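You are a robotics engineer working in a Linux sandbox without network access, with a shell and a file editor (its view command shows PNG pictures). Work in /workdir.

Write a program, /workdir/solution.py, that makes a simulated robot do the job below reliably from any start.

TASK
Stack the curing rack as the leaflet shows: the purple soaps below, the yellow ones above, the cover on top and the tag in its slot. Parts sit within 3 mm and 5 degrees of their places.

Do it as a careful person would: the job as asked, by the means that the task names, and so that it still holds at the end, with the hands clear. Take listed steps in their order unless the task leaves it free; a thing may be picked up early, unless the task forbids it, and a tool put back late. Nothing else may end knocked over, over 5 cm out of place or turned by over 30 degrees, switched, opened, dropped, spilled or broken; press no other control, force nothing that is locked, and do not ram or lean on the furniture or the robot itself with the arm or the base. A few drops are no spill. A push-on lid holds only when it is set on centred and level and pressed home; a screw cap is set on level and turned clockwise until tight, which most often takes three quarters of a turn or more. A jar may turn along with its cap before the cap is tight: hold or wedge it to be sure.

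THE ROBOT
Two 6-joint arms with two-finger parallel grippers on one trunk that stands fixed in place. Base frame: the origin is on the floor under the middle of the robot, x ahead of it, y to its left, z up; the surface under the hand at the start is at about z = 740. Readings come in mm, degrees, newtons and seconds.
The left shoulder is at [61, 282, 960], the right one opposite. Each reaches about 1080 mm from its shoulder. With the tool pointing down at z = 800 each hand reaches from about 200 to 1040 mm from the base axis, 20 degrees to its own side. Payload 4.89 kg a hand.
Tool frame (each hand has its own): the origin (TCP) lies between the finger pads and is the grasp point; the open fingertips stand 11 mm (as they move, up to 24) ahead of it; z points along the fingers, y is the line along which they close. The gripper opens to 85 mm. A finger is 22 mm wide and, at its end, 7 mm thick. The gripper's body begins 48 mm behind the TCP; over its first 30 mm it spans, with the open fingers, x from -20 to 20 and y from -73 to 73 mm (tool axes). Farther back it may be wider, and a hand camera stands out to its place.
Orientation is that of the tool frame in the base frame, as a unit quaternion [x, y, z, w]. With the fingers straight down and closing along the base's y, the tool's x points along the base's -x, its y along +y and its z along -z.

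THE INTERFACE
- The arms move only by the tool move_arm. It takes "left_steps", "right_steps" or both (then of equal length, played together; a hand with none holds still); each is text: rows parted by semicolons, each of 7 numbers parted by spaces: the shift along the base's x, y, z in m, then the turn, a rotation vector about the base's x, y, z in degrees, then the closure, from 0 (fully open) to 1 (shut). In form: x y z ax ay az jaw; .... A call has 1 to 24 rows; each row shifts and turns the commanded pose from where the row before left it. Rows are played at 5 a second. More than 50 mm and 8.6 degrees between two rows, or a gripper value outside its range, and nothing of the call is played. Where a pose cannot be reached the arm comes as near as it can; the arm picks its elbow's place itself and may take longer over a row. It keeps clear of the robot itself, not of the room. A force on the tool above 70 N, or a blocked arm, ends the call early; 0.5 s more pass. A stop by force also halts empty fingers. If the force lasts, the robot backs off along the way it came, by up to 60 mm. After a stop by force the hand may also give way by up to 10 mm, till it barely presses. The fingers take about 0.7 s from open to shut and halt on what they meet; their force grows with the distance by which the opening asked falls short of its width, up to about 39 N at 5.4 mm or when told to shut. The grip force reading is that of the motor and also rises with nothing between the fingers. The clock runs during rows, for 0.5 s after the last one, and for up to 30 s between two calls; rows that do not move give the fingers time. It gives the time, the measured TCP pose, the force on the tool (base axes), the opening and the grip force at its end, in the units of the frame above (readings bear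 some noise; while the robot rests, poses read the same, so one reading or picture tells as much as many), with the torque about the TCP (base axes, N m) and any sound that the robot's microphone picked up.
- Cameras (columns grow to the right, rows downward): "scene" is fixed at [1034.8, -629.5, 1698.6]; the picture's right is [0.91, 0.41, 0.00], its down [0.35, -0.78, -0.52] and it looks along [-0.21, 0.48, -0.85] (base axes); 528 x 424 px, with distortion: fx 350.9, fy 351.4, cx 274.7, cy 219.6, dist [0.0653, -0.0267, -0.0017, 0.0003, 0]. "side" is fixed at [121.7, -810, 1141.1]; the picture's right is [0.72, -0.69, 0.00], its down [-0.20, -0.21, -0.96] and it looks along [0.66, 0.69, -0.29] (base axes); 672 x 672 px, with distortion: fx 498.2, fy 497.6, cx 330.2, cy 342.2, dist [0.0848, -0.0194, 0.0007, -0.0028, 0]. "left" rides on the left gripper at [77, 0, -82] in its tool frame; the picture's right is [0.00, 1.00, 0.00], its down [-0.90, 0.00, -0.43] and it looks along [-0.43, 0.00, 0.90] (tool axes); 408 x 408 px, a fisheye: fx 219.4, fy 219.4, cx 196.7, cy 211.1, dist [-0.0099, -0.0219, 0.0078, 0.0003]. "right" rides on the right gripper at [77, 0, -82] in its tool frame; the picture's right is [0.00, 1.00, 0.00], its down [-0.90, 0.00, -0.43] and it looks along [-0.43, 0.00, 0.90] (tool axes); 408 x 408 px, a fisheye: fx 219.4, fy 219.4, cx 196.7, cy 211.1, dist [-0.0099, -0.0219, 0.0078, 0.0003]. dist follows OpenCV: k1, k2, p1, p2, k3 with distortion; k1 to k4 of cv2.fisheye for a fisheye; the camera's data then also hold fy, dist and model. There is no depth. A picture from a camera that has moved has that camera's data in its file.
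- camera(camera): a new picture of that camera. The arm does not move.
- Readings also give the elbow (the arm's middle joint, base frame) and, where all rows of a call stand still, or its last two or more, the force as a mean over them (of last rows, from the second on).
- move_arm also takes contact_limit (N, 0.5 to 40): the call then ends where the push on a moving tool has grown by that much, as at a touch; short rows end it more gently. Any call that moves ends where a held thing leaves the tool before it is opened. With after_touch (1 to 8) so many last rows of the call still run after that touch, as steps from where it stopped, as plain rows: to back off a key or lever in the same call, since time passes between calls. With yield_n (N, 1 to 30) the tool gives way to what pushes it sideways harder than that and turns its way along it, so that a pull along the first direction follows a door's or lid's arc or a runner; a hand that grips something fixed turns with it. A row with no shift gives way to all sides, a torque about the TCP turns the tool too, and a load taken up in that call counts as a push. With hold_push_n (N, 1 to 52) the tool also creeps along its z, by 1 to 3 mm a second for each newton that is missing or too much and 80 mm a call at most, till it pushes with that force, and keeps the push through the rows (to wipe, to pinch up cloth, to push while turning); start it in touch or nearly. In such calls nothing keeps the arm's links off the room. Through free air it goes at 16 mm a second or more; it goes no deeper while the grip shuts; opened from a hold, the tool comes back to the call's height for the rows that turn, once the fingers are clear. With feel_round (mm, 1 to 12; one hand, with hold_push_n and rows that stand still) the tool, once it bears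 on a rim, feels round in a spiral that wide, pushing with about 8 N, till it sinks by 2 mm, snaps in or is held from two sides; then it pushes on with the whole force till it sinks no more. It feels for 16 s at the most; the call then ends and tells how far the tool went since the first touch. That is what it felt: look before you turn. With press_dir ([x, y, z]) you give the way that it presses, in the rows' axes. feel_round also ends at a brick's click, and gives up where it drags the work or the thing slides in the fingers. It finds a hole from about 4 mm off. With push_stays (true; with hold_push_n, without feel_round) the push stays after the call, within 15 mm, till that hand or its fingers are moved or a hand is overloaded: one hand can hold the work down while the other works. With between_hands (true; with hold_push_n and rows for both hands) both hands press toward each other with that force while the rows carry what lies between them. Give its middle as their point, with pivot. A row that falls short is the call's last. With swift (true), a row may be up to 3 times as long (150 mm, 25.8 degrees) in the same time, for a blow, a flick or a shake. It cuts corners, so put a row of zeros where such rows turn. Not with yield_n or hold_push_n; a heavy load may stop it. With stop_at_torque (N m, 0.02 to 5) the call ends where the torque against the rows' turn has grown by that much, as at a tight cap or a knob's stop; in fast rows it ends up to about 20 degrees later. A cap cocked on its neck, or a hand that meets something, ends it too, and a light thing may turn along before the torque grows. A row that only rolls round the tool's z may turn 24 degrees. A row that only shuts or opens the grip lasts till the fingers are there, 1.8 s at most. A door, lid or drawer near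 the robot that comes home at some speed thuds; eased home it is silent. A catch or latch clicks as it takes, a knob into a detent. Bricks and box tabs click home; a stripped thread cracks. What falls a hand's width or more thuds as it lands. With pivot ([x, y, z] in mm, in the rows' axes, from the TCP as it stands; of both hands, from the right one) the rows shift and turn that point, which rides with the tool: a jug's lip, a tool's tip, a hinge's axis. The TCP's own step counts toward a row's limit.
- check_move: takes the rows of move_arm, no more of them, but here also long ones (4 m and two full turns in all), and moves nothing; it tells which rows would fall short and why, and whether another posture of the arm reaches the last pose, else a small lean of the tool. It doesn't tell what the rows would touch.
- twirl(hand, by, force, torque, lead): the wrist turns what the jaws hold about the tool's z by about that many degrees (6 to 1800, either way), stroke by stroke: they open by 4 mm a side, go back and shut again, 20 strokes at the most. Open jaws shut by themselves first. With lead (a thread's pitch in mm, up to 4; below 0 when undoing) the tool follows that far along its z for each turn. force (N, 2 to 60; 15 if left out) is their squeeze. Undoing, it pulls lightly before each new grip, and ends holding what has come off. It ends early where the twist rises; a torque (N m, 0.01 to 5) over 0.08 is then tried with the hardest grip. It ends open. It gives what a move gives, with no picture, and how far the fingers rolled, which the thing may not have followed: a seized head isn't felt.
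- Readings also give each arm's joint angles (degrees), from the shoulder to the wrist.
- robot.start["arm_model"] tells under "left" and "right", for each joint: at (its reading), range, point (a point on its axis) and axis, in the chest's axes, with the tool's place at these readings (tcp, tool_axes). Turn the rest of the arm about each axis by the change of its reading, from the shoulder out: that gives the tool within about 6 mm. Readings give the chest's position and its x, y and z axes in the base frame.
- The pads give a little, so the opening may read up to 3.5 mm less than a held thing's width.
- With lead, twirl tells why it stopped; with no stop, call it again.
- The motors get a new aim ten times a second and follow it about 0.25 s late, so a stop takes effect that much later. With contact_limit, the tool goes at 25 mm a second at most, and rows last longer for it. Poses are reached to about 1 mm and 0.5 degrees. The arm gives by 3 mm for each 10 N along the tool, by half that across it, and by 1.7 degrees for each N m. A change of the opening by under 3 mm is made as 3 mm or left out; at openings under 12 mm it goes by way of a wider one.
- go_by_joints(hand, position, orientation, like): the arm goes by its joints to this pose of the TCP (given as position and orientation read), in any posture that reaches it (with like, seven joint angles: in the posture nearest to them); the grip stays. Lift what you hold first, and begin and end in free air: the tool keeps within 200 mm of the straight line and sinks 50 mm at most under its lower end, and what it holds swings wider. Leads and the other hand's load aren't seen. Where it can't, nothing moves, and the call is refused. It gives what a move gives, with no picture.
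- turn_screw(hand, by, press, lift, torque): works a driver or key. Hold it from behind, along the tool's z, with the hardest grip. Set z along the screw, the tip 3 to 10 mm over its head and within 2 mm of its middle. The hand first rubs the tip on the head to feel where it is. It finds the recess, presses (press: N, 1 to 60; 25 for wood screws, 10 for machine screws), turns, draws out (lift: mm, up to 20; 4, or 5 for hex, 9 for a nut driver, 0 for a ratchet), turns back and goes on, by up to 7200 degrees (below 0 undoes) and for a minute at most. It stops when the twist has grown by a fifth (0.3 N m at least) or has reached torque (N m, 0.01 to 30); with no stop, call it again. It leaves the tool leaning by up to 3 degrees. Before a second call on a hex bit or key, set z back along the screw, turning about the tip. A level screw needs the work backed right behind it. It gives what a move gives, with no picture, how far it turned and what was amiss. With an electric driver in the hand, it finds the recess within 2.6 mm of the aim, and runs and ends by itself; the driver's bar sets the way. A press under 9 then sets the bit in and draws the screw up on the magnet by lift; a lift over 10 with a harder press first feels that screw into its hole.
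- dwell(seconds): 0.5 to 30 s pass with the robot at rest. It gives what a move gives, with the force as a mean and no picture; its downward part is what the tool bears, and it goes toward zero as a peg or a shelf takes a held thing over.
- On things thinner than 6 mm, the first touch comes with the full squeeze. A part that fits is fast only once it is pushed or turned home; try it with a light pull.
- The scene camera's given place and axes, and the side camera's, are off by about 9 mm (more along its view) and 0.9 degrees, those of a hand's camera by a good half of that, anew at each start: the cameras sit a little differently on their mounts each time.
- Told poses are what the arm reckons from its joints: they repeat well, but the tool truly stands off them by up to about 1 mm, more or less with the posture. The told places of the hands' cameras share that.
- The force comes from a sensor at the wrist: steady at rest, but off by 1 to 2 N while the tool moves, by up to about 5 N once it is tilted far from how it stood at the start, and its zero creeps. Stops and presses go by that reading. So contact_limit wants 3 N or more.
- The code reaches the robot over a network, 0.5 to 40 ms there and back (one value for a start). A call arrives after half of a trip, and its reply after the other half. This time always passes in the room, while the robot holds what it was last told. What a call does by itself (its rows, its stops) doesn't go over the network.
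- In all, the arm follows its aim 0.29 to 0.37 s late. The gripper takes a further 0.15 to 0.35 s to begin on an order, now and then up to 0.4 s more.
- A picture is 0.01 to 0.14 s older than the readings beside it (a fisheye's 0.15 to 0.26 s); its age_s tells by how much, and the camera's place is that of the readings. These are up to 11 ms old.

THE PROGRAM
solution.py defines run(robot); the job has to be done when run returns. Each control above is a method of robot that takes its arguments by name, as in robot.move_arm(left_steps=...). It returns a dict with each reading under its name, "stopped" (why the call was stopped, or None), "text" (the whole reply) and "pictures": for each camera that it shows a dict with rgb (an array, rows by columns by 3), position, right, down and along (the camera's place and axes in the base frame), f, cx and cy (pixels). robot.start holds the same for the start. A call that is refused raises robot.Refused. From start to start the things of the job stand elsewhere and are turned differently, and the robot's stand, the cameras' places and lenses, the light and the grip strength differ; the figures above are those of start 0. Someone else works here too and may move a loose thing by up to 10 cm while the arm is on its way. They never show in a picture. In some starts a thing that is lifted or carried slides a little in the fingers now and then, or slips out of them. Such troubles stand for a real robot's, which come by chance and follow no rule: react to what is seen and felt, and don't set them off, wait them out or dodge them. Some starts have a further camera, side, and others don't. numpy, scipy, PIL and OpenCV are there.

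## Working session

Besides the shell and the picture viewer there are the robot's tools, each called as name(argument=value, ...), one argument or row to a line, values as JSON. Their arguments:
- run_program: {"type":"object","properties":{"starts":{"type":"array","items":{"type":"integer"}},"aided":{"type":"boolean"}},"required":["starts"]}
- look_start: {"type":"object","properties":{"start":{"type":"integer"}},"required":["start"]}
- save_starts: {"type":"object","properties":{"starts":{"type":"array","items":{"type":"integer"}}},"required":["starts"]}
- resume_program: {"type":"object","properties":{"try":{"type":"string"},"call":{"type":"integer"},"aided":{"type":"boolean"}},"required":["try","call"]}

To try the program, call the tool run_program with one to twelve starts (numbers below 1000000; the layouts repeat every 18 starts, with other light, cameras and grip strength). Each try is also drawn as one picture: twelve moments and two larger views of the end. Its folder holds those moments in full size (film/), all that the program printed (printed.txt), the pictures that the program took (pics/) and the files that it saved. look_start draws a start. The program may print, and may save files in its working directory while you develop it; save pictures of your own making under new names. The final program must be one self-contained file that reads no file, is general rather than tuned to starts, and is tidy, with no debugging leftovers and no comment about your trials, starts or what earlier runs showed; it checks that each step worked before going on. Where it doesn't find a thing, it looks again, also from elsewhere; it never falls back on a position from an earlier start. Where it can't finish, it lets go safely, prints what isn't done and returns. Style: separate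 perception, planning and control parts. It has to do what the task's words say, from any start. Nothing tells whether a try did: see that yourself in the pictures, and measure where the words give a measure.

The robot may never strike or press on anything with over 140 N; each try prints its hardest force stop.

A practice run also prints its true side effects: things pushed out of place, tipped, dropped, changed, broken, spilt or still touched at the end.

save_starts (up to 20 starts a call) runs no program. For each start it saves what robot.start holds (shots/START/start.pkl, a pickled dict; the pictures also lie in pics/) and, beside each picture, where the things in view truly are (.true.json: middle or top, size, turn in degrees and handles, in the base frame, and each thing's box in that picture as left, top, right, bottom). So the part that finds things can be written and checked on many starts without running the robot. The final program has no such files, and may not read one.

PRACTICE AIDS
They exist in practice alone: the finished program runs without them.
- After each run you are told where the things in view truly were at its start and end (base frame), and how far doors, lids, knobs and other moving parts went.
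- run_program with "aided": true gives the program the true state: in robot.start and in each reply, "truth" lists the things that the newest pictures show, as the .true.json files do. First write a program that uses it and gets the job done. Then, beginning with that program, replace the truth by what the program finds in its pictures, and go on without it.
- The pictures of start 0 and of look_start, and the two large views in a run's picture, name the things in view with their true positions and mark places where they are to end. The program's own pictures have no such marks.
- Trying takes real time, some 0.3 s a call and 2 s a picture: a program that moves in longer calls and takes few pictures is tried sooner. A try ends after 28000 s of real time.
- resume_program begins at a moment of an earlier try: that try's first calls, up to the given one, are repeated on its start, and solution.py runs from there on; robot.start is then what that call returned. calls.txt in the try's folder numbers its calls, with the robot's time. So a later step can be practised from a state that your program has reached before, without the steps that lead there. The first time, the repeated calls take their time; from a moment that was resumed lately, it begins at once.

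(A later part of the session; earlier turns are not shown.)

```bash
cd /workdir; cat src/60_job.py; cat dev/tail.py dev/build.sh dev/env.py dev/show.py
```

```text
# ======================================================================================
# Control: the job
# ======================================================================================

class Moved(Trouble):
    """A part was found, but not where the plan had it."""


class Job:
    TOUCH = 6.0

    def __init__(self, robot):
        self.robot = robot
        self.arms = {hand: Arm(robot, hand) for hand in HANDS}
        self.bench = None

    # ---------------------------------------------------------------- getting about

    def other(self, arm):
        return next(other for other in self.arms.values() if other is not arm)

    def nearer(self, point):
        return min(self.arms.values(), key=lambda arm: norm((arm.kinematics.shoulder - point)[:2]))

    def space(self, arm):
        obstacles = Boxes.join([self.bench.obstacles(without=[arm.load]), self.other(arm).body().grown(15)])
        load = None if arm.load is None else arm.load.shape.hull.at(arm.grip)
        return Space(arm.kinematics, obstacles, gripper(round(arm.opening)), load)

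    def travel(self, arm, goal):
        legs = self.space(arm).way(arm.aim, goal)
        if legs is None:
            raise Trouble(f"the {arm.hand} arm has no free way")
        stopped = arm.follow(legs) if legs else None
        if stopped:
            raise Trouble(f"the {arm.hand} arm was stopped on its way: {stopped}")

    def slide(self, arm, goal, **options):
        stopped = arm.slide(goal, **options)
        if stopped:
            raise Trouble(f"the {arm.hand} hand was stopped: {stopped}")

    def park(self, arm):
        poses = parking(self.space(arm), self.bench.mat.position)
        if poses and norm(poses[0][:3, 3] - arm.aim[:3, 3]) > 100:
            self.travel(arm, poses[0])

    # ---------------------------------------------------------------- looking

    def look(self, arm, eye, target, **options):
        """A view of a target from about a place, or None where the arm has no such viewpoint."""
        space = self.space(arm)
        pose = viewpoint(space, arm.aim, eye, target, **options)
        if pose is None or space.way(arm.aim, pose) is None:
            return None
        self.travel(arm, pose)
        return arm.view()

    def survey(self, round_):
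        """Views of the whole bench; each round takes them from other places."""
        mat, views = self.bench.mat.pose, []
        height = max([290] + [part.hull().corners()[:, 2].max() - mat[2, 3] + 170 for part in self.bench.parts])
        ys, rows = [((400, 240, 80, -80, -240, -400), ((-230, -90), (40, 60))),
                    ((460, 320, 160, 10, -160, -320, -480), ((-130, -130), (110, 160)))][round_ % 2]
        stations = [((x, y, height), (aim, 0.95 * y, 0)) for n, y in enumerate(ys) for x, aim in rows[::(-1) ** n]]
        for arm in self.arms.values():
            mine = [(apply(mat, eye), apply(mat, target)) for eye, target in stations
                    if self.nearer(apply(mat, (0, eye[1], 0))) is arm]
            if mine:
                self.park(self.other(arm))
            views += filter(None, (self.look(arm, eye, target) for eye, target in mine))
        return views

    def volume(self, views, floor=0.0):
        return Volume(views, self.bench.mat.pose @ frame((60, 0, floor)), (330, 620), np.arange(-6, 97, 6), 3.0, 650)

    def calibrate(self, arm, base, views):
        """Looks at the base with the hand turned this way and that, to learn how its camera sits."""
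        self.park(self.other(arm))
        more = []
        for twist in (-120, -75, -30, 15, 60, 105):
            eye = base.position + turn(twist * Z) @ (-70 if twist % 2 else -20, 0, 230)
            more += filter(None, [self.look(arm, eye, base.position, twists=(twist, twist - 20, twist + 20))])
        own = nearest_views(base, more + [view for view in views if view.mount is arm.mount], 10)
        arm.mount.calibrated = len(own) > 4 and calibrate(arm.mount, Part(BASE, base.pose), own) > 0.6
        print("calibrated", arm.hand, arm.mount.calibrated, arm.mount.error.round(2))
        return more

    def begin(self):
        """Finds the mat, calibrates the hands' cameras and finds the kit."""
        pictures = self.robot.start["pictures"]
        views = [View(picture, self.arms[name].mount, self.arms[name].tool) if name in HANDS
                 else View(picture, Mount()) for name, picture in pictures.items()]
        pose = find_mat(views)
        if pose is None:
            raise Trouble("the mat is not in sight")
        self.bench = Bench(pose)
        views = self.survey(0)
        base = Part(BASE, proposals(BASE, self.volume(views))[0])
        for arm in self.arms.values():
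            if any(view.mount is arm.mount for view in views):
                views += self.calibrate(arm, base, views)
        mat = self.bench.mat
        mat.pose = find_mat(views)
        for spread in (12, 3):
            mat.pose = fit(mat, views[:12], [], (spread, spread, 1e-3, 1e-3, 1e-3, spread / 6)).pose
        self.take_stock(views)
        self.bench.stands = stands_of(self.bench.parts)

    def take_stock(self, views):
        """Brings what is believed into line with the views: parts that are gone are searched for."""
        bench = self.bench
        for part in [part for part in bench.parts if part not in bench.seated.values()]:
            seen = sight_at_rest(part, views, bench.things(), bench.mat)
            if seen.convincing:
                bench.shift(part, seen.pose)
            elif part.shape is not BASE:
                bench.parts.remove(part)
        volume, new = None, []
        for shape, count in KIT.items():
            if len(bench.all(shape)) < count:
                volume = volume or self.volume(views)
                new += search(shape, count - len(bench.all(shape)), volume, views, bench.parts)
                bench.parts += [part for part in new if part.shape is shape]
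        for part in new:
            part.pose = sight_at_rest(part, views, bench.things() + stands_of(new), bench.mat).pose
        for tag in bench.loose(TAG):
            if tag.pose[:3, 0] @ bench.mat.pose[:3, 0] < 0:
                tag.pose = tag.pose @ HALF_TURNS[2]
        print("stock", {shape.name: len(bench.all(shape)) for shape in KIT})

    def sight(self, part, view, spread, axes=np.eye(3)):
        return sight(part, [view], self.bench.things(), spread, axes)

    # ---------------------------------------------------------------- taking and placing

    def pick(self, arm, part, hold):
        on_part = inverse(part.pose) @ hold.tool
        planned = part.pose
        if arm.opening < FULL_OPENING - 3:
            arm.set_opening(FULL_OPENING)
        space = self.space(arm)
        high = space.raised(hold.tool, clear_of(part, hold.tool, 45)[2, 3])
        while space.gap(high) < 15:
            high = space.raised(hold.tool, high[2, 3] + 10)
        self.travel(arm, high)
        for spread in ((4, 4, 0.5, 0.3, 0.3, 5), (2, 2, 0.5, 0.3, 0.3, 2)):
            seen = self.sight(part, arm.view(), spread)
            if not seen.convincing:
                raise Trouble(f"the {part.shape.name} is not where it was")
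            part.pose = seen.pose
            distance, angle = misfit(part, planned)
            if distance > 4 or angle > 4:
                raise Moved(f"the {part.shape.name} has moved")
            if hold.opening < arm.opening - 3:
                arm.set_opening(hold.opening)
            self.travel(arm, clear_of(part, part.pose @ on_part, 8))
        self.slide(arm, part.pose @ on_part, step=4, limit=self.TOUCH + 2)
        nominal = inverse(on_part)
        shift, spin = difference(nominal, inverse(arm.tool) @ part.pose)
        arm.set_opening(0)
        if not -3.5 < arm.opening - hold.grasp.width < 2.5 or arm.opening < 0.8:
            raise Trouble(f"the fingers closed to {arm.opening} mm on the {part.shape.name}")
        arm.load, arm.grip = part, moved(nominal, shift * (1, 0, 1), spin * (0, 1, 0))
        self.slide(arm, moved(arm.aim, 30 * lifting_way(arm.aim)), step=5)

    def check_load(self, arm, view):
        """Measures how the part lies in the hand; it can only slide and swing between the pads."""
        part = arm.load
        seen = self.sight(part, view, (1.5, 0.3, 1.5, 0.3, 1.5, 0.3), arm.tool[:3, :3])
        if not seen.convincing:
            seen = self.sight(part, view, (6, 0.3, 6, 0.3, 8, 0.3), arm.tool[:3, :3])
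        if not seen.convincing:
            raise Trouble(f"the {part.shape.name} can't be made out in the hand")
        part.pose = seen.pose
        arm.carry(part)

    def check_rack(self, deck, view):
        seen = self.sight(deck, view, (2.5, 2.5, 0.5, 0.05, 0.05, 1))
        if not seen.convincing:
            raise Trouble("the rack is not where it was")
        self.bench.shift(deck, seen.pose)

    def place(self, arm, move):
        part, hold, seat = move.part, move.place, move.seat
        facing = inverse(hold.pose) @ hold.tool @ inverse(inverse(move.pick.pose) @ move.pick.tool)

        def goal(rise=0.0, aside=np.zeros(3)):
            pose = (hold.pose if seat is None else self.bench.place_of(seat)) @ facing
            return moved(pose, aside + rise * Z) @ inverse(arm.grip)

        depth = seat.depth if seat else 0.0
        if seat and part.shape in DECKS:
            self.travel(arm, goal(depth + 45, -150 * self.bench.deck_of(seat).pose[:3, 0]))
            view = arm.view()
            self.check_load(arm, view)
            self.check_rack(self.bench.deck_of(seat), view)
        for rise in (25, 5):
            self.travel(arm, goal(depth + rise))
            view = arm.view()
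            self.check_load(arm, view)
            if seat and part.shape is not COVER:
                self.check_rack(self.bench.deck_of(seat), view)
        for aside in probes() if seat else [np.zeros(3)]:
            self.slide(arm, goal(depth + 3, aside), step=3)
            arm.trim(goal(depth + 3, aside))
            arm.slide(moved(arm.aim, -(depth + 5) * Z), step=1.5, limit=self.TOUCH)
            height = arm.tool[2, 3] - goal()[2, 3]
            print("   insert", aside.round(1), "height", round(height, 1), arm.reading("ft_force"), difference(goal(), arm.tool)[0].round(2))
            if height < 3.0:
                break
            self.slide(arm, moved(arm.aim, (depth + 3 - height) * Z), step=3)
        else:
            raise Trouble(f"the {part.shape.name} does not go in")
        arm.carry(None)
        arm.set_opening(hold.opening)
        part.pose = (hold.pose if seat is None else self.bench.place_of(seat)) @ facing
        self.slide(arm, clear_of(part, arm.aim, 20), step=6)
        seen = self.sight(part, arm.view(), (2, 2, 2, 2, 2, 2))
        distance, angle = misfit(part, seen.pose)
        print("   placed", round(distance, 1), round(angle, 1), [v.round(1) for v in difference(part.pose, seen.pose)])
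        if seat:
            self.bench.seated[seat] = part

    def fill(self, seats):
        while True:
            waiting = [seat for seat in seats if seat not in self.bench.seated]
            if not waiting:
                return
            usable = {hand: arm.kinematics for hand, arm in self.arms.items() if arm.mount.calibrated}
            move = Planner(self.bench, usable).next_move(waiting)
            if move is None:
                raise Trouble(f"no way was found to bring a {seats[0].shape.name} to its place")
            print("move", move.part.shape.name, move.part.position.round(), move.seat and move.seat.name, move.pick.hand,
                  move.pick.grasp.width, move.pick.tool[:3, 2].round(2), move.place.tool[:3, 2].round(2))
            arm = self.arms[move.pick.hand]
            self.park(self.other(arm))
            try:
                self.pick(arm, move.part, move.pick)
            except Moved as trouble:
                print(trouble)
                continue
            self.place(arm, move)


def run(robot):
    job = Job(robot)
    try:
        job.begin()
        for seats in STEPS:
            job.fill(seats)
    except Trouble as trouble:
        print("not done:", trouble)
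        return
    for arm in job.arms.values():
        job.park(arm)


# ---- dev logging ----
import pickle as _pk, time as _tm
_n=[0]
_view=Arm.view
def _v(self):
    picture = self.robot.camera(camera=self.hand)["pictures"][self.hand]
    _pk.dump(dict(picture=picture,hand=self.hand,tool=self.tool,opening=self.opening,mount=self.mount.error.copy(),clock=self.readings['clock']),open(f'v{_n[0]:03d}.pkl','wb'))
    v=View(picture, self.mount, self.tool, self.opening); v.n=_n[0]; _n[0]+=1
    return v
Arm.view=_v
np.set_printoptions(suppress=True,precision=2,linewidth=200)
_sight=Job.sight
def _s(self,part,view,spread,axes=np.eye(3)):
    r=_sight(self,part,view,spread,axes); d=difference(part.pose,r.pose)
    print(f'     v{view.n} {part.shape.name}: e{r.edges:.2f} c{r.colour:.2f} n{r.count}',axes.T@d[0],axes.T@d[1])
    _pk.dump(dict(part=(part.shape.name,part.pose,r.pose),things=[(p.shape.name,p.pose) for p in self.bench.things() if p is not part],spread=spread,axes=axes),open(f's{view.n:03d}_{part.shape.name.split()[0]}.pkl','wb'))
    return r
Job.sight=_s
#!/bin/bash
cd /workdir; cat src/*.py > solution.py; [ "$1" = final ] || cat dev/tail.py >> solution.py; python3 -c "import ast;ast.parse(open('solution.py').read())"; wc -l solution.py
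import sys,time,glob,pickle,json
sys.path.insert(0,'dev')
for f in sorted(glob.glob('src/*.py')): exec(compile(open(f).read(),f,'exec'))
import geo0 as g
np.set_printoptions(suppress=True,precision=2,linewidth=170)
def start(n): return pickle.load(open(f'shots/{n}/start.pkl','rb'))
def truth(n):
    out={}
    for f in glob.glob(f'shots/{n}/pics/*.true.json'):
        for t in json.load(open(f))['things']: out[(t['name'],tuple(t['centre']))]=t
    return list(out.values())
def toolpose(s,h): return frame(s[h+'_position'],Rotation.from_quat(s[h+'_orientation']).as_matrix())
def start_views(s):
    out={}
    for c,p in s['pictures'].items():
        v=View(p,Mount(),toolpose(s,c) if c in HANDS else None); v.rgb=p['rgb']; out[c]=v
    return out
def kit_frame(n):
    T=truth(n); P=np.array([t['centre'] for t in T if t['name']=='rack post'])
    d=np.linalg.svd(P[:,:2]-P[:,:2].mean(0))[2][0]; d=d*np.sign(d[1]); yaw=heading(d)-90
    b=[t for t in T if 'base' in t['name']][0]['centre']
    R=turn(yaw*Z); L=(P-b)@R; y0=L[:,1].max()-260 if np.sum(L[:,1]>0)==4 else L[:,1].min()+260
    return frame(np.array([b[0],b[1],749])+R@[L[:,0].mean()+124,y0,0],R)
def load_views(run,mounts=None,which=None):
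    mounts=mounts or {h:Mount() for h in HANDS}; out=[]
    for f in sorted(glob.glob(f'runs/{run}/v*.pkl')):
        n=int(f[-7:-4])
        if which is not None and n not in which: continue
        d=pickle.load(open(f,'rb')); v=View(d['picture'],mounts[d['hand']],d['tool'],d['opening']); v.rgb=d['picture']['rgb']; v.hand=d['hand']; v.n=n; v.d=d; out.append(v)
    return out,mounts
def draw(v,parts,others=None,scale=2,gain=1.5,crop=None):
    im=cv2.resize(np.clip(v.rgb[...,::-1]*gain,0,255).astype(np.uint8),None,fx=scale,fy=scale,interpolation=cv2.INTER_CUBIC)
    for p in parts:
        loc=visible_edges(p,v,others if others is not None else parts)[0]
        for u in v.project(apply(p.pose,loc)): cv2.circle(im,tuple(np.rint((u+.5)*scale-.5).astype(int)),0,(0,255,0),-1)
    if crop is not None:
        c=(v.project(crop[0][None])[0]*scale).astype(int); r=crop[1]*scale; im=cv2.copyMakeBorder(im,r,r,r,r,0)[c[1]:c[1]+2*r,c[0]:c[0]+2*r]
    return im
def compare(n,parts):
    errs=[]
    for t in truth(n%18):
        sh={'curing rack base':BASE,'rack post':POST,'fresh lavender soap':PURPLE_SOAP,'fresh lemongrass soap':YELLOW_SOAP}.get(t['name'])
        if sh is None: continue
        c=[p for p in parts if p.shape is sh]
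        if not c: errs.append((sh.name,None)); continue
        mid=lambda p: apply(p.pose,(-1,0,17)) if sh is BASE else p.position
        p=min(c,key=lambda p:norm(mid(p)-t['centre'])); errs.append((sh.name,mid(p)-t['centre']))
    return errs
def found(n):
    d=pickle.load(open(f'tmp/found{n}.pkl','rb')); M={h:Mount() for h in HANDS}
    for h in HANDS: M[h].error=d['mounts'][h]
    S={s.name:s for s in KIT}
    return d['mat'],[Part(S[a],p) for a,p in d['parts']],M
SH={s.name:s for s in (*KIT,TAG_HOLDER,POST_HOLDER)}
def load_sight(run,n,name):
    V,M=load_views(run,which=[n]); v=V[0]; v.mount.error=v.d['mount']
    d=pickle.load(open(glob.glob(f'runs/{run}/s{n:03d}_{name}*.pkl')[0],'rb'))
    return v,Part(SH[d['part'][0]],d['part'][1]),Part(SH[d['part'][0]],d['part'][2]),[Part(SH[a],p) for a,p in d['things']],d
# show.py scale radius run:n:name ...   (red = prior, green = fitted)
exec(open('dev/env.py').read())
sc=float(sys.argv[1]); r=int(sys.argv[2]); ims=[]
for a in sys.argv[3:]:
    run,n,name=a.split(':'); v,p0,p1,oth,d=load_sight(run,int(n),name)
    g_=min(2.5,130/np.median(v.rgb.max(2)))
    im=cv2.resize(np.clip(v.rgb[...,::-1]*g_,0,255).astype(np.uint8),None,fx=sc,fy=sc,interpolation=cv2.INTER_CUBIC)
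    for p,col in ((p0,(0,0,255)),(p1,(0,255,0))):
        loc=visible_edges(p,v,oth)[0]
        for u in v.project(apply(p.pose,loc)): cv2.circle(im,tuple(np.rint((u+.5)*sc-.5).astype(int)),int(sc>=3),col,-1)
    if r:
        c=(v.project(p1.position[None])[0]*sc).astype(int); R=int(r*sc); im=cv2.copyMakeBorder(im,R,R,R,R,0)[c[1]:c[1]+2*R,c[0]:c[0]+2*R].copy()
    cv2.putText(im,a[4:],(4,14),0,.45,(0,255,255),1); ims.append(im)
cv2.imwrite('tmp/a.png',g.sheet(ims,min(len(ims),max(1,1400//ims[0].shape[1]))))
```

View /workdir/start0/pics/000_scene.png

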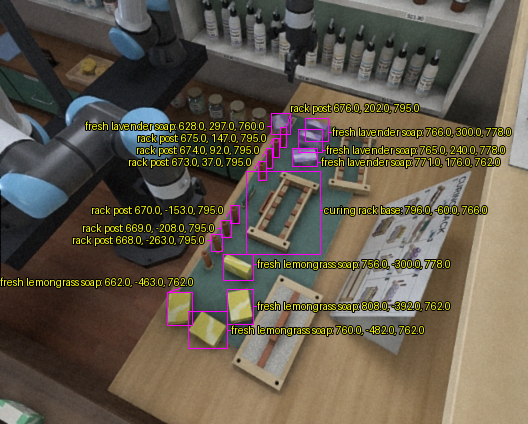

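```bash
cd /workdir; ls runs/009_start4 | grep -v pkl; cat runs/009_start4/printed.txt | cut -c1-170 | head -150; tail -3 runs/009_start4/calls.txt
```

```text
calls.txt
film
film.png
pics
printed.txt
solution.py
calibrated left True [ 1.09 -1.1   6.04 -0.29  0.1  -0.27]
calibrated right True [ 8.5   0.4   2.31  0.01  0.48 -0.84]
stock {'base': 1, 'tray': 1, 'cover': 1, 'purple soap': 4, 'yellow soap': 4, 'post': 8, 'tag': 1}
move tag [625. -15. 769.] tag left 2.0 [-0. -0. -1.] [-0. -0. -1.]
     v24 tag: e0.90 c0.74 n89 [ 0.24 -0.01  0.  ] [-0.   -0.    0.47]
     v25 tag: e0.93 c0.60 n117 [-0.08 -0.01  0.  ] [ 0.    0.   -0.01]
     v26 tag: e0.77 c0.84 n77 [-0.12  0.32  0.01] [ 0.01 -0.    0.16]
     v26 base: e0.78 c0.90 n686 [ 0.16 -0.34  0.02] [-0. -0. -0.]
     v27 tag: e0.87 c0.84 n77 [ 0.11  0.04 -0.06] [-0.04  0.01 -0.01]
     v27 base: e0.78 c0.91 n648 [0.   0.13 0.02] [-0.   -0.    0.05]
   insert [0. 0. 0.] height 0.3 [-0.7  0.4  0.3] [ 0.11 -0.11  0.32]
     v28 tag: e0.88 c0.77 n154 [-0.2  -0.01  0.1 ] [-0.13  0.92  0.17]
   placed 0.2 0.9 [array([-0.2, -0. ,  0.1]), array([-0.1,  0.9,  0.2])]
move purple soap [718. 224. 778.] purple soap 4 left 26.0 [-0.  0. -1.] [ 0. -0. -1.]
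     v29 purple soap: e0.82 c0.88 n109 [-0.85  0.81 -0.04] [-0.   -0.   -0.14]
     v30 purple soap: e0.79 c0.83 n156 [ 2.66 -0.28 -0.01] [-0.01  0.02 -0.1 ]
     v31 purple soap: e0.89 c0.89 n120 [0.1  0.11 1.37] [0.02 1.61 0.03]
     v31 base: e0.81 c0.85 n859 [-0.41 -0.21 -0.07] [ 0.   -0.    0.02]
     v32 purple soap: e0.88 c0.91 n121 [ 0.03 -0.05 -0.02] [-0.03  0.12 -0.03]
     v32 base: e0.81 c0.89 n781 [ 0.18  0.13 -0.03] [ 0.   -0.   -0.02]
   insert [0. 0. 0.] height -0.2 [1.  0.  3.9] [-0.16 -0.55 -0.24]
     v33 purple soap: e0.88 c0.90 n149 [ 0.11 -0.37 -0.38] [-0.11  0.25  0.01]
   placed 0.5 0.3 [array([ 0.1, -0.4, -0.4]), array([-0.1,  0.2,  0. ])]
move purple soap [718. 285. 778.] purple soap 2 left 26.0 [-0.  0. -1.] [ 0.  0. -1.]
     v34 purple soap: e0.84 c0.90 n109 [-0.72  0.18 -0.05] [-0.   -0.    0.01]
     v35 purple soap: e0.80 c0.86 n152 [ 1.67  0.12 -0.04] [-0.01  0.02 -0.2 ]
     v36 purple soap: e0.72 c0.86 n121 [-0.51  0.1   0.83] [0.01 0.44 0.06]
     v36 base: e0.81 c0.64 n718 [-0.06  0.2   0.03] [-0.   -0.   -0.04]
     v37 purple soap: e0.87 c0.89 n119 [0.05 0.04 1.1 ] [-0.   -0.26  0.05]
     v37 base: e0.79 c0.64 n674 [ 0.06 -0.03  0.03] [ 0.   -0.   -0.03]
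   insert [0. 0. 0.] height -2.0 [ 0.2 -0.4  0. ] [ 0.39  0.62 -2.02]
     v38 purple soap: e0.89 c0.95 n140 [ 0.11  0.41 -0.22] [-0.18 -0.06  0.19]
   placed 0.5 0.3 [array([ 0.1,  0.4, -0.2]), array([-0.2, -0.1,  0.2])]
move purple soap [717. 344. 778.] purple soap 3 left 26.0 [-0.  0. -1.] [ 0.  0. -1.]
     v39 purple soap: e0.75 c0.90 n114 [1.93 0.34 0.01] [ 0.    0.03 -0.06]
     v40 purple soap: e0.84 c0.90 n144 [ 0.1   0.23 -0.04] [-0.01  0.02 -0.17]
     v41 purple soap: e0.87 c0.86 n121 [0.39 0.08 1.08] [0.01 1.47 0.05]
     v41 base: e0.84 c0.71 n685 [-0.25 -0.16  0.02] [-0.   -0.    0.09]
     v42 purple soap: e0.87 c0.93 n122 [ 0.06 -0.06 -0.04] [-0.03  0.19 -0.05]
     v42 base: e0.84 c0.75 n659 [0.01 0.21 0.02] [ 0.   -0.   -0.06]
   insert [0. 0. 0.] height 0.3 [0.1 0.  2.3] [0.35 0.15 0.27]
     v43 purple soap: e0.87 c0.95 n150 [0.46 0.02 0.07] [-0.24  0.44  0.05]
   placed 0.5 0.5 [array([0.5, 0. , 0.1]), array([-0.2,  0.4,  0. ])]
move purple soap [593. 353. 761.] None left 80.0 [ 0.06  0.45 -0.89] [-0.45 -0.78 -0.42]
     v44 purple soap: e0.68 c0.95 n190 [ 0.67  1.31 -0.03] [-0.02 -0.   -0.5 ]
     v45 purple soap: e0.56 c0.94 n190 [-0.12  0.47  0.09] [-0.03  0.01 -0.42]
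     v46 purple soap: e0.63 c0.72 n157 [-0.96 -0.   -0.12] [-0.04  1.48  0.06]
     v47 purple soap: e0.68 c0.76 n157 [0.3  0.   0.02] [-0.03  0.31  0.05]
   insert [0. 0. 0.] height -1.2 [ 0.2 -1.5 -1.9] [ 0.29  0.45 -1.15]
     v48 purple soap: e0.78 c0.83 n184 [ 0.89  1.26 -1.39] [-0.32  0.18 -0.41]
   placed 2.1 0.5 [array([ 0.9,  1.3, -1.4]), array([-0.3,  0.2, -0.4])]
move purple soap [724. 194. 778.] purple soap 1 left 26.0 [-0. -0. -1.] [ 0.  0. -1.]
     v49 purple soap: e0.75 c0.95 n109 [ 0.92  1.23 -0.06] [-0.    0.   -0.94]
     v50 purple soap: e0.68 c0.94 n151 [ 1.27 -0.31 -0.01] [-0.01  0.01  0.11]
     v51 purple soap: e0.83 c0.90 n123 [0.5  0.09 1.22] [0.06 0.51 0.02]
     v51 base: e0.76 c0.57 n507 [-0.17 -0.19  0.05] [ 0.    0.   -0.07]
     v52 purple soap: e0.78 c0.90 n121 [-0.02 -0.06  0.02] [ 0.01  0.5  -0.03]
     v52 base: e0.75 c0.58 n478 [ 0.02 -0.15  0.01] [ 0.  0. -0.]
   insert [0. 0. 0.] height -1.0 [ 1.4 -0.1  2.2] [ 0.24  0.44 -1.01]
     v53 purple soap: e0.79 c0.94 n149 [0.53 0.8  0.38] [-0.34  0.36  0.06]
   placed 1.0 0.5 [array([0.5, 0.8, 0.4]), array([-0.3,  0.4,  0.1])]
move post [630.  80. 794.] lower post 3 right 20.0 [ 0.02  0.   -1.  ] [ 0.  0. -1.]
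     v54 post: e0.83 c0.97 n135 [0.55 1.07 0.01] [-0.  0. -0.]
     v55 post: e0.78 c0.98 n137 [0.25 0.   0.01] [0.   0.01 0.  ]
     v56 post: e0.68 c0.97 n91 [-0.39  0.01 -0.07] [-0.01  0.29 -0.  ]
     v56 base: e0.67 c0.70 n337 [1.23 1.19 0.  ] [-0.    0.   -0.03]
     v57 post: e0.73 c0.96 n91 [ 0.25 -0.06  0.18] [-0.06 -0.2   0.  ]
     v57 base: e0.72 c0.79 n288 [-0.12  0.22 -0.01] [0.   0.   0.05]
   insert [0. 0. 0.] height -2.0 [-0.4  0.3  0.4] [ 0.12  0.4  -2.  ]
     v58 post: e0.73 c0.95 n124 [-0.57  0.21 -0.66] [ 0.16 -0.55  0.  ]
   placed 0.9 0.6 [array([-0.6,  0.2, -0.7]), array([ 0.2, -0.5,  0. ])]
move post [ 631. -165.  795.] lower post 4 left 20.0 [ 0. -0. -1.] [ 0.  0. -1.]
     v59 post: e0.81 c0.98 n134 [-1.87 -0.57 -0.01] [-0.02 -0.   -0.  ]
     v60 post: e0.73 c0.98 n137 [-0.08  0.1  -0.03] [-0.05  0.01 -0.  ]
     v61 post: e0.65 c0.91 n86 [-0.29 -0.07  0.1 ] [ 0.1  -0.72  0.  ]
     v61 base: e0.75 c0.69 n492 [-0.77 -1.   -0.02] [-0.   -0.    0.04]
     v62 post: e0.66 c0.89 n86 [-0.23 -0.08 -0.03] [ 0.07 -0.18  0.  ]
     v62 base: e0.79 c0.74 n436 [-0.05 -0.34 -0.02] [-0.   -0.   -0.08]
   insert [0. 0. 0.] height -1.1 [0.2 0.1 2.2] [-0.21 -0.06 -1.07]
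     v63 post: e0.84 c0.98 n128 [-0.52  0.29 -0.57] [-0.5 -0.6 -0. ]
   placed 0.8 0.8 [array([-0.5,  0.3, -0.6]), array([-0.5, -0.6, -0. ])]
move post [630. 136. 795.] lower post 1 left 20.0 [ 0.  0. -1.] [ 0. -0. -1.]
     v64 post: e0.78 c0.98 n134 [-0.77 -0.82 -0.02] [-0.07  0.02 -0.  ]
     v65 post: e0.74 c0.99 n137 [ 0.02  0.18 -0.03] [-0.03 -0.01  0.  ]
     v66 post: e0.67 c0.97 n86 [-0.51 -0.08 -0.  ] [ 0.08 -0.56 -0.  ]
     v66 base: e0.80 c0.55 n406 [ 0.18 -0.65 -0.02] [-0.    0.    0.06]
     v67 post: e0.67 c0.94 n87 [ 0.01 -0.   -0.09] [ 0.05 -0.1   0.  ]
     v67 base: e0.76 c0.56 n355 [-0.03  0.82 -0.02] [-0.   -0.    0.06]
   insert [0. 0. 0.] height -1.0 [-0.6  0.7  2.1] [ 0.28 -0.43 -0.98]
     v68 post: e0.87 c0.98 n125 [-0.57 -0.03 -0.52] [-0.12 -0.43  0.  ]
   placed 0.8 0.4 [array([-0.6, -0. , -0.5]), array([-0.1, -0.4,  0. ])]
move post [ 630. -110.  795.] lower post 2 right 20.0 [-0.  0. -1.] [ 0. -0. -1.]
     v69 post: e0.79 c0.97 n135 [ 0.56  0.43 -0.  ] [-0.05 -0.02  0.  ]
     v70 post: e0.72 c0.98 n137 [-0.3  -0.26 -0.06] [-0.01 -0.03  0.  ]
     v71 post: e0.46 c0.97 n91 [-0.36  0.06  0.3 ] [-0.02 -0.5   0.  ]
     v71 post: e0.69 c0.97 n91 [-1.62 -0.04  1.92] [ 0.03 -0.39 -0.  ]
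     v71 base: e0.75 c0.27 n302 [1.11 0.72 0.01] [-0.    0.    0.09]
     v72 post: e0.53 c0.99 n91 [ 0.04 -0.05  0.02] [0.03 0.03 0.  ]
     v72 base: e0.83 c0.26 n283 [ 0.12  0.04 -0.02] [ 0.  -0.  -0.1]
   insert [0. 0. 0.] height -2.4 [-0.4  0.8 -0.5] [ 0.09 -0.06 -2.4 ]
     v73 post: e0.65 c0.97 n124 [-0.65 -0.85 -0.75] [-0.14 -0.79  0.  ]
   placed 1.3 0.8 [array([-0.7, -0.9, -0.7]), array([-0.1, -0.8,  0. ])]
move tray [920. 357. 749.] tray left 25.5 [-0.  0. -1.] [ 0. -0. -1.]
     v74 tray: e0.85 c0.94 n767 [0.56 0.17 0.03] [-0.   -0.01 -0.06]
     v75 tray: e0.82 c0.92 n707 [ 0.06  0.01 -0.01] [-0.   -0.01  0.  ]
     v76 tray: e0.66 c0.83 n564 [-0.16  0.11 -0.02] [ 0.   -0.06  0.05]
     v76 base: e0.78 c0.71 n305 [-1.31 -0.79 -0.04] [ 0.   -0.    0.01]
     v77 tray: e0.68 c0.86 n565 [ 0.1   0.11 -0.12] [0.   0.03 0.03]
     v77 base: e0.70 c0.81 n159 [-0.05  0.03  0.  ] [ 0.   -0.   -0.07]
     v78 tray: e0.73 c0.85 n564 [-0.01  0.08 -0.04] [-0.   -0.02 -0.  ]
     v78 base: e0.77 c0.83 n148 [ 0.25 -0.27 -0.01] [-0.    0.    0.02]
   insert [0. 0. 0.] height -1.6 [-0.8  0.4 -0.4] [ 0.41 -0.27 -1.59]
     v79 tray: e0.81 c0.89 n702 [ 0.18 -0.3  -1.44] [-0.11 -0.03 -0.03]
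   placed 1.5 0.1 [array([ 0.2, -0.3, -1.4]), array([-0.1, -0. , -0. ])]
move yellow soap [ 720. -314.  778.] yellow soap 1 right 26.0 [ 0. -0. -1.] [ 0. -0. -1.]
     v80 yellow soap: e0.93 c0.87 n113 [-0.76  0.06  0.01] [-0.   -0.01 -0.52]
     v81 yellow soap: e0.89 c0.88 n151 [1.32 0.12 0.05] [-0.    0.02  0.38]
     v82 yellow soap: e0.70 c0.84 n119 [0.32 0.12 1.23] [ 0.03 -0.65  0.05]
     v82 tray: e0.64 c0.89 n719 [ 0.84  0.2  -0.06] [-0.    0.    0.05]
     v83 yellow soap: e0.69 c0.83 n118 [0.18 0.07 0.56] [ 0.01 -0.08  0.02]
     v83 tray: e0.61 c0.88 n716 [-0.15 -0.03 -0.08] [-0.    0.    0.03]
   insert [0. 0. 0.] height -1.8 [-0.5  0.9 -1.7] [-0.24  0.46 -1.85]
     v84 yellow soap: e0.81 c0.85 n126 [ 0.15  0.64 -0.3 ] [-0.35 -0.07 -0.11]
   placed 0.7 0.4 [array([ 0.1,  0.6, -0.3]), array([-0.4, -0.1, -0.1])]
move yellow soap [ 719. -196.  776.] yellow soap 2 right 80.0 [ 0.02  0.23 -0.97] [-0.04  0.26 -0.97]
     v85 yellow soap: e0.61 c0.79 n138 [ 1.8   1.3  -0.05] [ 0.02 -0.   -2.28]
     v86 yellow soap: e0.62 c0.82 n136 [-0.7   1.4   0.02] [-0.01  0.01 -0.27]
     v87 yellow soap: e0.36 c0.85 n148 [-1.02 -0.01  0.06] [-0.   -0.45 -0.01]
     v87 yellow soap: e0.65 c0.84 n148 [-1.78  0.    0.59] [-0.01 -2.63  0.01]
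     v87 tray: e0.56 c0.72 n251 [ 0.24  0.37 -0.07] [ 0.    0.   -0.13]
     v88 yellow soap: e0.53 c0.87 n102 [-0.25  0.02  0.08] [-0.01  0.41 -0.  ]
     v88 tray: e0.62 c0.88 n294 [-0.14  0.36 -0.17] [-0.    0.   -0.05]
   insert [0. 0. 0.] height 3.4 [-0.6  1.5  0.2] [0.12 0.34 3.39]
   insert [1. 0. 0.] height 3.3 [-0.7  1.6  1.1] [1.22 0.64 3.29]
   insert [-0.8  0.6  0. ] height -1.5 [0.1 2.3 0.6] [-1.18  1.14 -1.51]
     v89 yellow soap: e0.75 c0.87 n133 [-0.4  -0.99 -2.41] [ 0.   -0.41  0.14]
   placed 2.6 0.4 [array([-0.4, -1. , -2.4]), array([ 0. , -0.4,  0.1])]
move yellow soap [ 669. -406.  762.] yellow soap 4 right 80.0 [ 0.53  0.47 -0.71] [-0.1   0.7  -0.71]
     v90 yellow soap: e0.56 c0.80 n190 [-0.82 -1.77 -0.06] [-0.02 -0.01  0.21]
     v91 yellow soap: e0.52 c0.82 n190 [ 0.04 -0.04  0.05] [ 0.02 -0.04 -0.28]
     v92 yellow soap: e0.47 c0.76 n143 [-0.8  -0.04 -0.29] [-0.   -0.6  -0.01]
     v92 yellow soap: e0.49 c0.76 n143 [-1.05  0.   -0.09] [-0.   -0.71  0.  ]
not done: the yellow soap can't be made out in the hand
359 854.7 s move_arm
360 857.1 s move_arm
361 857.2 s camera
```

```bash
cd /workdir; cat runs/009_start11/printed.txt | cut -c1-170 | head -60; cat dev/fake.py; cat dev/t10.py; ls shots tmp | head -80
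```

```text
calibrated left True [ 2.54  0.62 12.54  0.37  0.16 -0.01]
calibrated right True [-3.47  6.84 -6.23  0.05  0.28  0.6 ]
stock {'base': 1, 'tray': 1, 'cover': 1, 'purple soap': 4, 'yellow soap': 4, 'post': 8, 'tag': 1}
move tag [726.  35. 769.] tag right 2.0 [-0. -0. -1.] [ 0.  0. -1.]
     v24 tag: e0.93 c0.71 n87 [ 0.7  -0.01  0.  ] [-0.    0.    0.44]
     v25 tag: e0.78 c0.73 n114 [-0.58  0.    0.01] [ 0.   -0.01 -0.49]
     v26 tag: e0.13 c0.67 n76 [-0.01  0.01  0.  ] [-0.01 -0.   -0.  ]
     v26 tag: e0.37 c0.79 n68 [-4.72 -0.07 -0.02] [-0.01 -0.83 -0.06]
     v26 base: e0.84 c0.96 n639 [ 0.52  0.1  -0.04] [ 0.   0.  -0.1]
     v27 tag: e0.34 c0.96 n70 [-0.05 -0.02  0.  ] [-0.02  0.05 -0.02]
     v27 base: e0.81 c0.92 n585 [-0.27  0.03 -0.1 ] [0.   0.   0.01]
   insert [0. 0. 0.] height 13.6 [-0.4 -0.8  0.8] [-0.45 -0.45 13.6 ]
   insert [1. 0. 0.] height 13.5 [ 0.6 -0.7  0.8] [ 0.55 -0.35 13.5 ]
   insert [-0.8  0.6  0. ] height 13.5 [ 0.  -0.3  0.3] [-0.65  0.95 13.5 ]
   insert [ 0.3 -1.   0. ] height 13.7 [ 0.1 -0.6  0.8] [-0.05 -1.25 13.7 ]
   insert [0.3 1.  0. ] height 13.7 [ 0.4 -0.9  0.3] [ 0.55  0.95 13.7 ]
   insert [-0.8 -0.6  0. ] height 13.5 [ 0.6 -0.7  1.5] [-0.55 -0.55 13.5 ]
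   insert [2. 0. 0.] height 14.8 [ 0.2 -0.6  0.9] [ 2.75  0.45 14.8 ]
   insert [-1.4  1.4  0. ] height 13.4 [-0.1 -0.7  0.4] [-1.45  1.15 13.4 ]
   insert [-0. -2.  0.] height 13.6 [ 0.4 -0.6  0.9] [-0.05 -1.55 13.6 ]
   insert [1.4 1.4 0. ] height 14.7 [ 0.5 -0.3  0.6] [ 1.35  1.75 14.7 ]
   insert [-2.  0.  0.] height 14.9 [ 0.5 -0.6  0.6] [-2.35  0.15 14.9 ]
   insert [ 1.4 -1.4  0. ] height 14.8 [ 0.1 -0.1  1.3] [ 1.35 -1.95 14.8 ]
   insert [0. 2. 0.] height 13.6 [ 0.3 -0.4  0.4] [-0.05  2.45 13.6 ]
   insert [-1.4 -1.4  0. ] height 13.6 [ 0.2 -0.3  0.9] [-1.15 -2.35 13.6 ]
not done: the tag does not go in
exec(open('dev/env.py').read())
class Fake:
    """kinematic stand-in: follows rows exactly"""
    def __init__(s,n):
        s.start=start(n); s.r={k:v for k,v in s.start.items()}; s.T={h:toolpose(s.start,h) for h in HANDS}; s.calls=0; s.rows=0
    def move_arm(s,**k):
        s.calls+=1
        for h in HANDS:
            for row in (k.get(h+'_steps') or '').split(';'):
                if not row: continue
                v=np.array(row.split(),float); assert norm(v[:3])<=.05 and norm(v[3:6])<=8.6,v; s.rows+=1
                s.T[h]=moved(s.T[h],v[:3]*1000,v[3:6]); s.r[h+'_grip_width']=85.3-85.3*v[6]
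            s.r[h+'_position']=s.T[h][:3,3]; s.r[h+'_orientation']=Rotation.from_matrix(s.T[h][:3,:3]).as_quat()
        return dict(s.r)
    def camera(s,camera):
        T=s.T[camera]; print('  pic',camera,T[:3,3].round(),T[:3,2],s.rows); return s.start
if __name__=='__main__':
    for n in map(int,sys.argv[1:]):
        t=time.time(); f=Fake(n); run(f); print(n,f.calls,f.rows,time.time()-t)
exec(open('dev/env.py').read())
for sh in KIT: t=time.time(); print(sh.name,len(grasps_of(sh)),round(time.time()-t,1),end='; ')
print()
for n in map(int,sys.argv[1:]):
    mat,parts,M=found(n); b=Bench(kit_frame(n)@frame((10,0,0))); b.parts=parts
    for p in parts: p.pose=laid_flat(p,b.mat)
    b.stands=stands_of(parts); s=start(n); chest=frame(s['chest position'],np.array(s['chest axes']).T)
    K={h:Kinematics(s['arm_model'][h],chest) for h in (HANDS if n!=2 else ('left',))}
    tilt=lambda T: round(np.degrees(np.arccos(min(1,-T[2,2]))))
    out=[]; t=time.time()
    for seats in STEPS:
        for _ in range(12):
            w=[x for x in seats if x not in b.seated]
            if not w: break
            m=Planner(b,K).next_move(w)
            if m is None: out.append('NONE '+seats[0].name); break
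            out.append(f"{m.part.shape.name[:3]}{'' if m.seat else '>stage'} {m.pick.hand[0]} w{m.pick.grasp.width:.0f} {tilt(m.pick.tool)}/{tilt(m.place.tool)} o{m.pick.opening:.0f} c{m.pick.cost+m.place.cost:.1f}")
            m.part.pose=m.place.tool@inverse(m.pick.tool)@m.part.pose
            if m.seat: b.seated[m.seat]=m.part
    print(n,round(time.time()-t),' | '.join(out))
shots:
0
1
10
11
12
13
14
15
16
17
2
3
4
5
6
7
8
9

tmp:
a.png
b.png
found0.pkl
found1.pkl
found11.pkl
found13.pkl
found2.pkl
found4.pkl
m0.png
m1.png
m14r.npy
o1
o2
```

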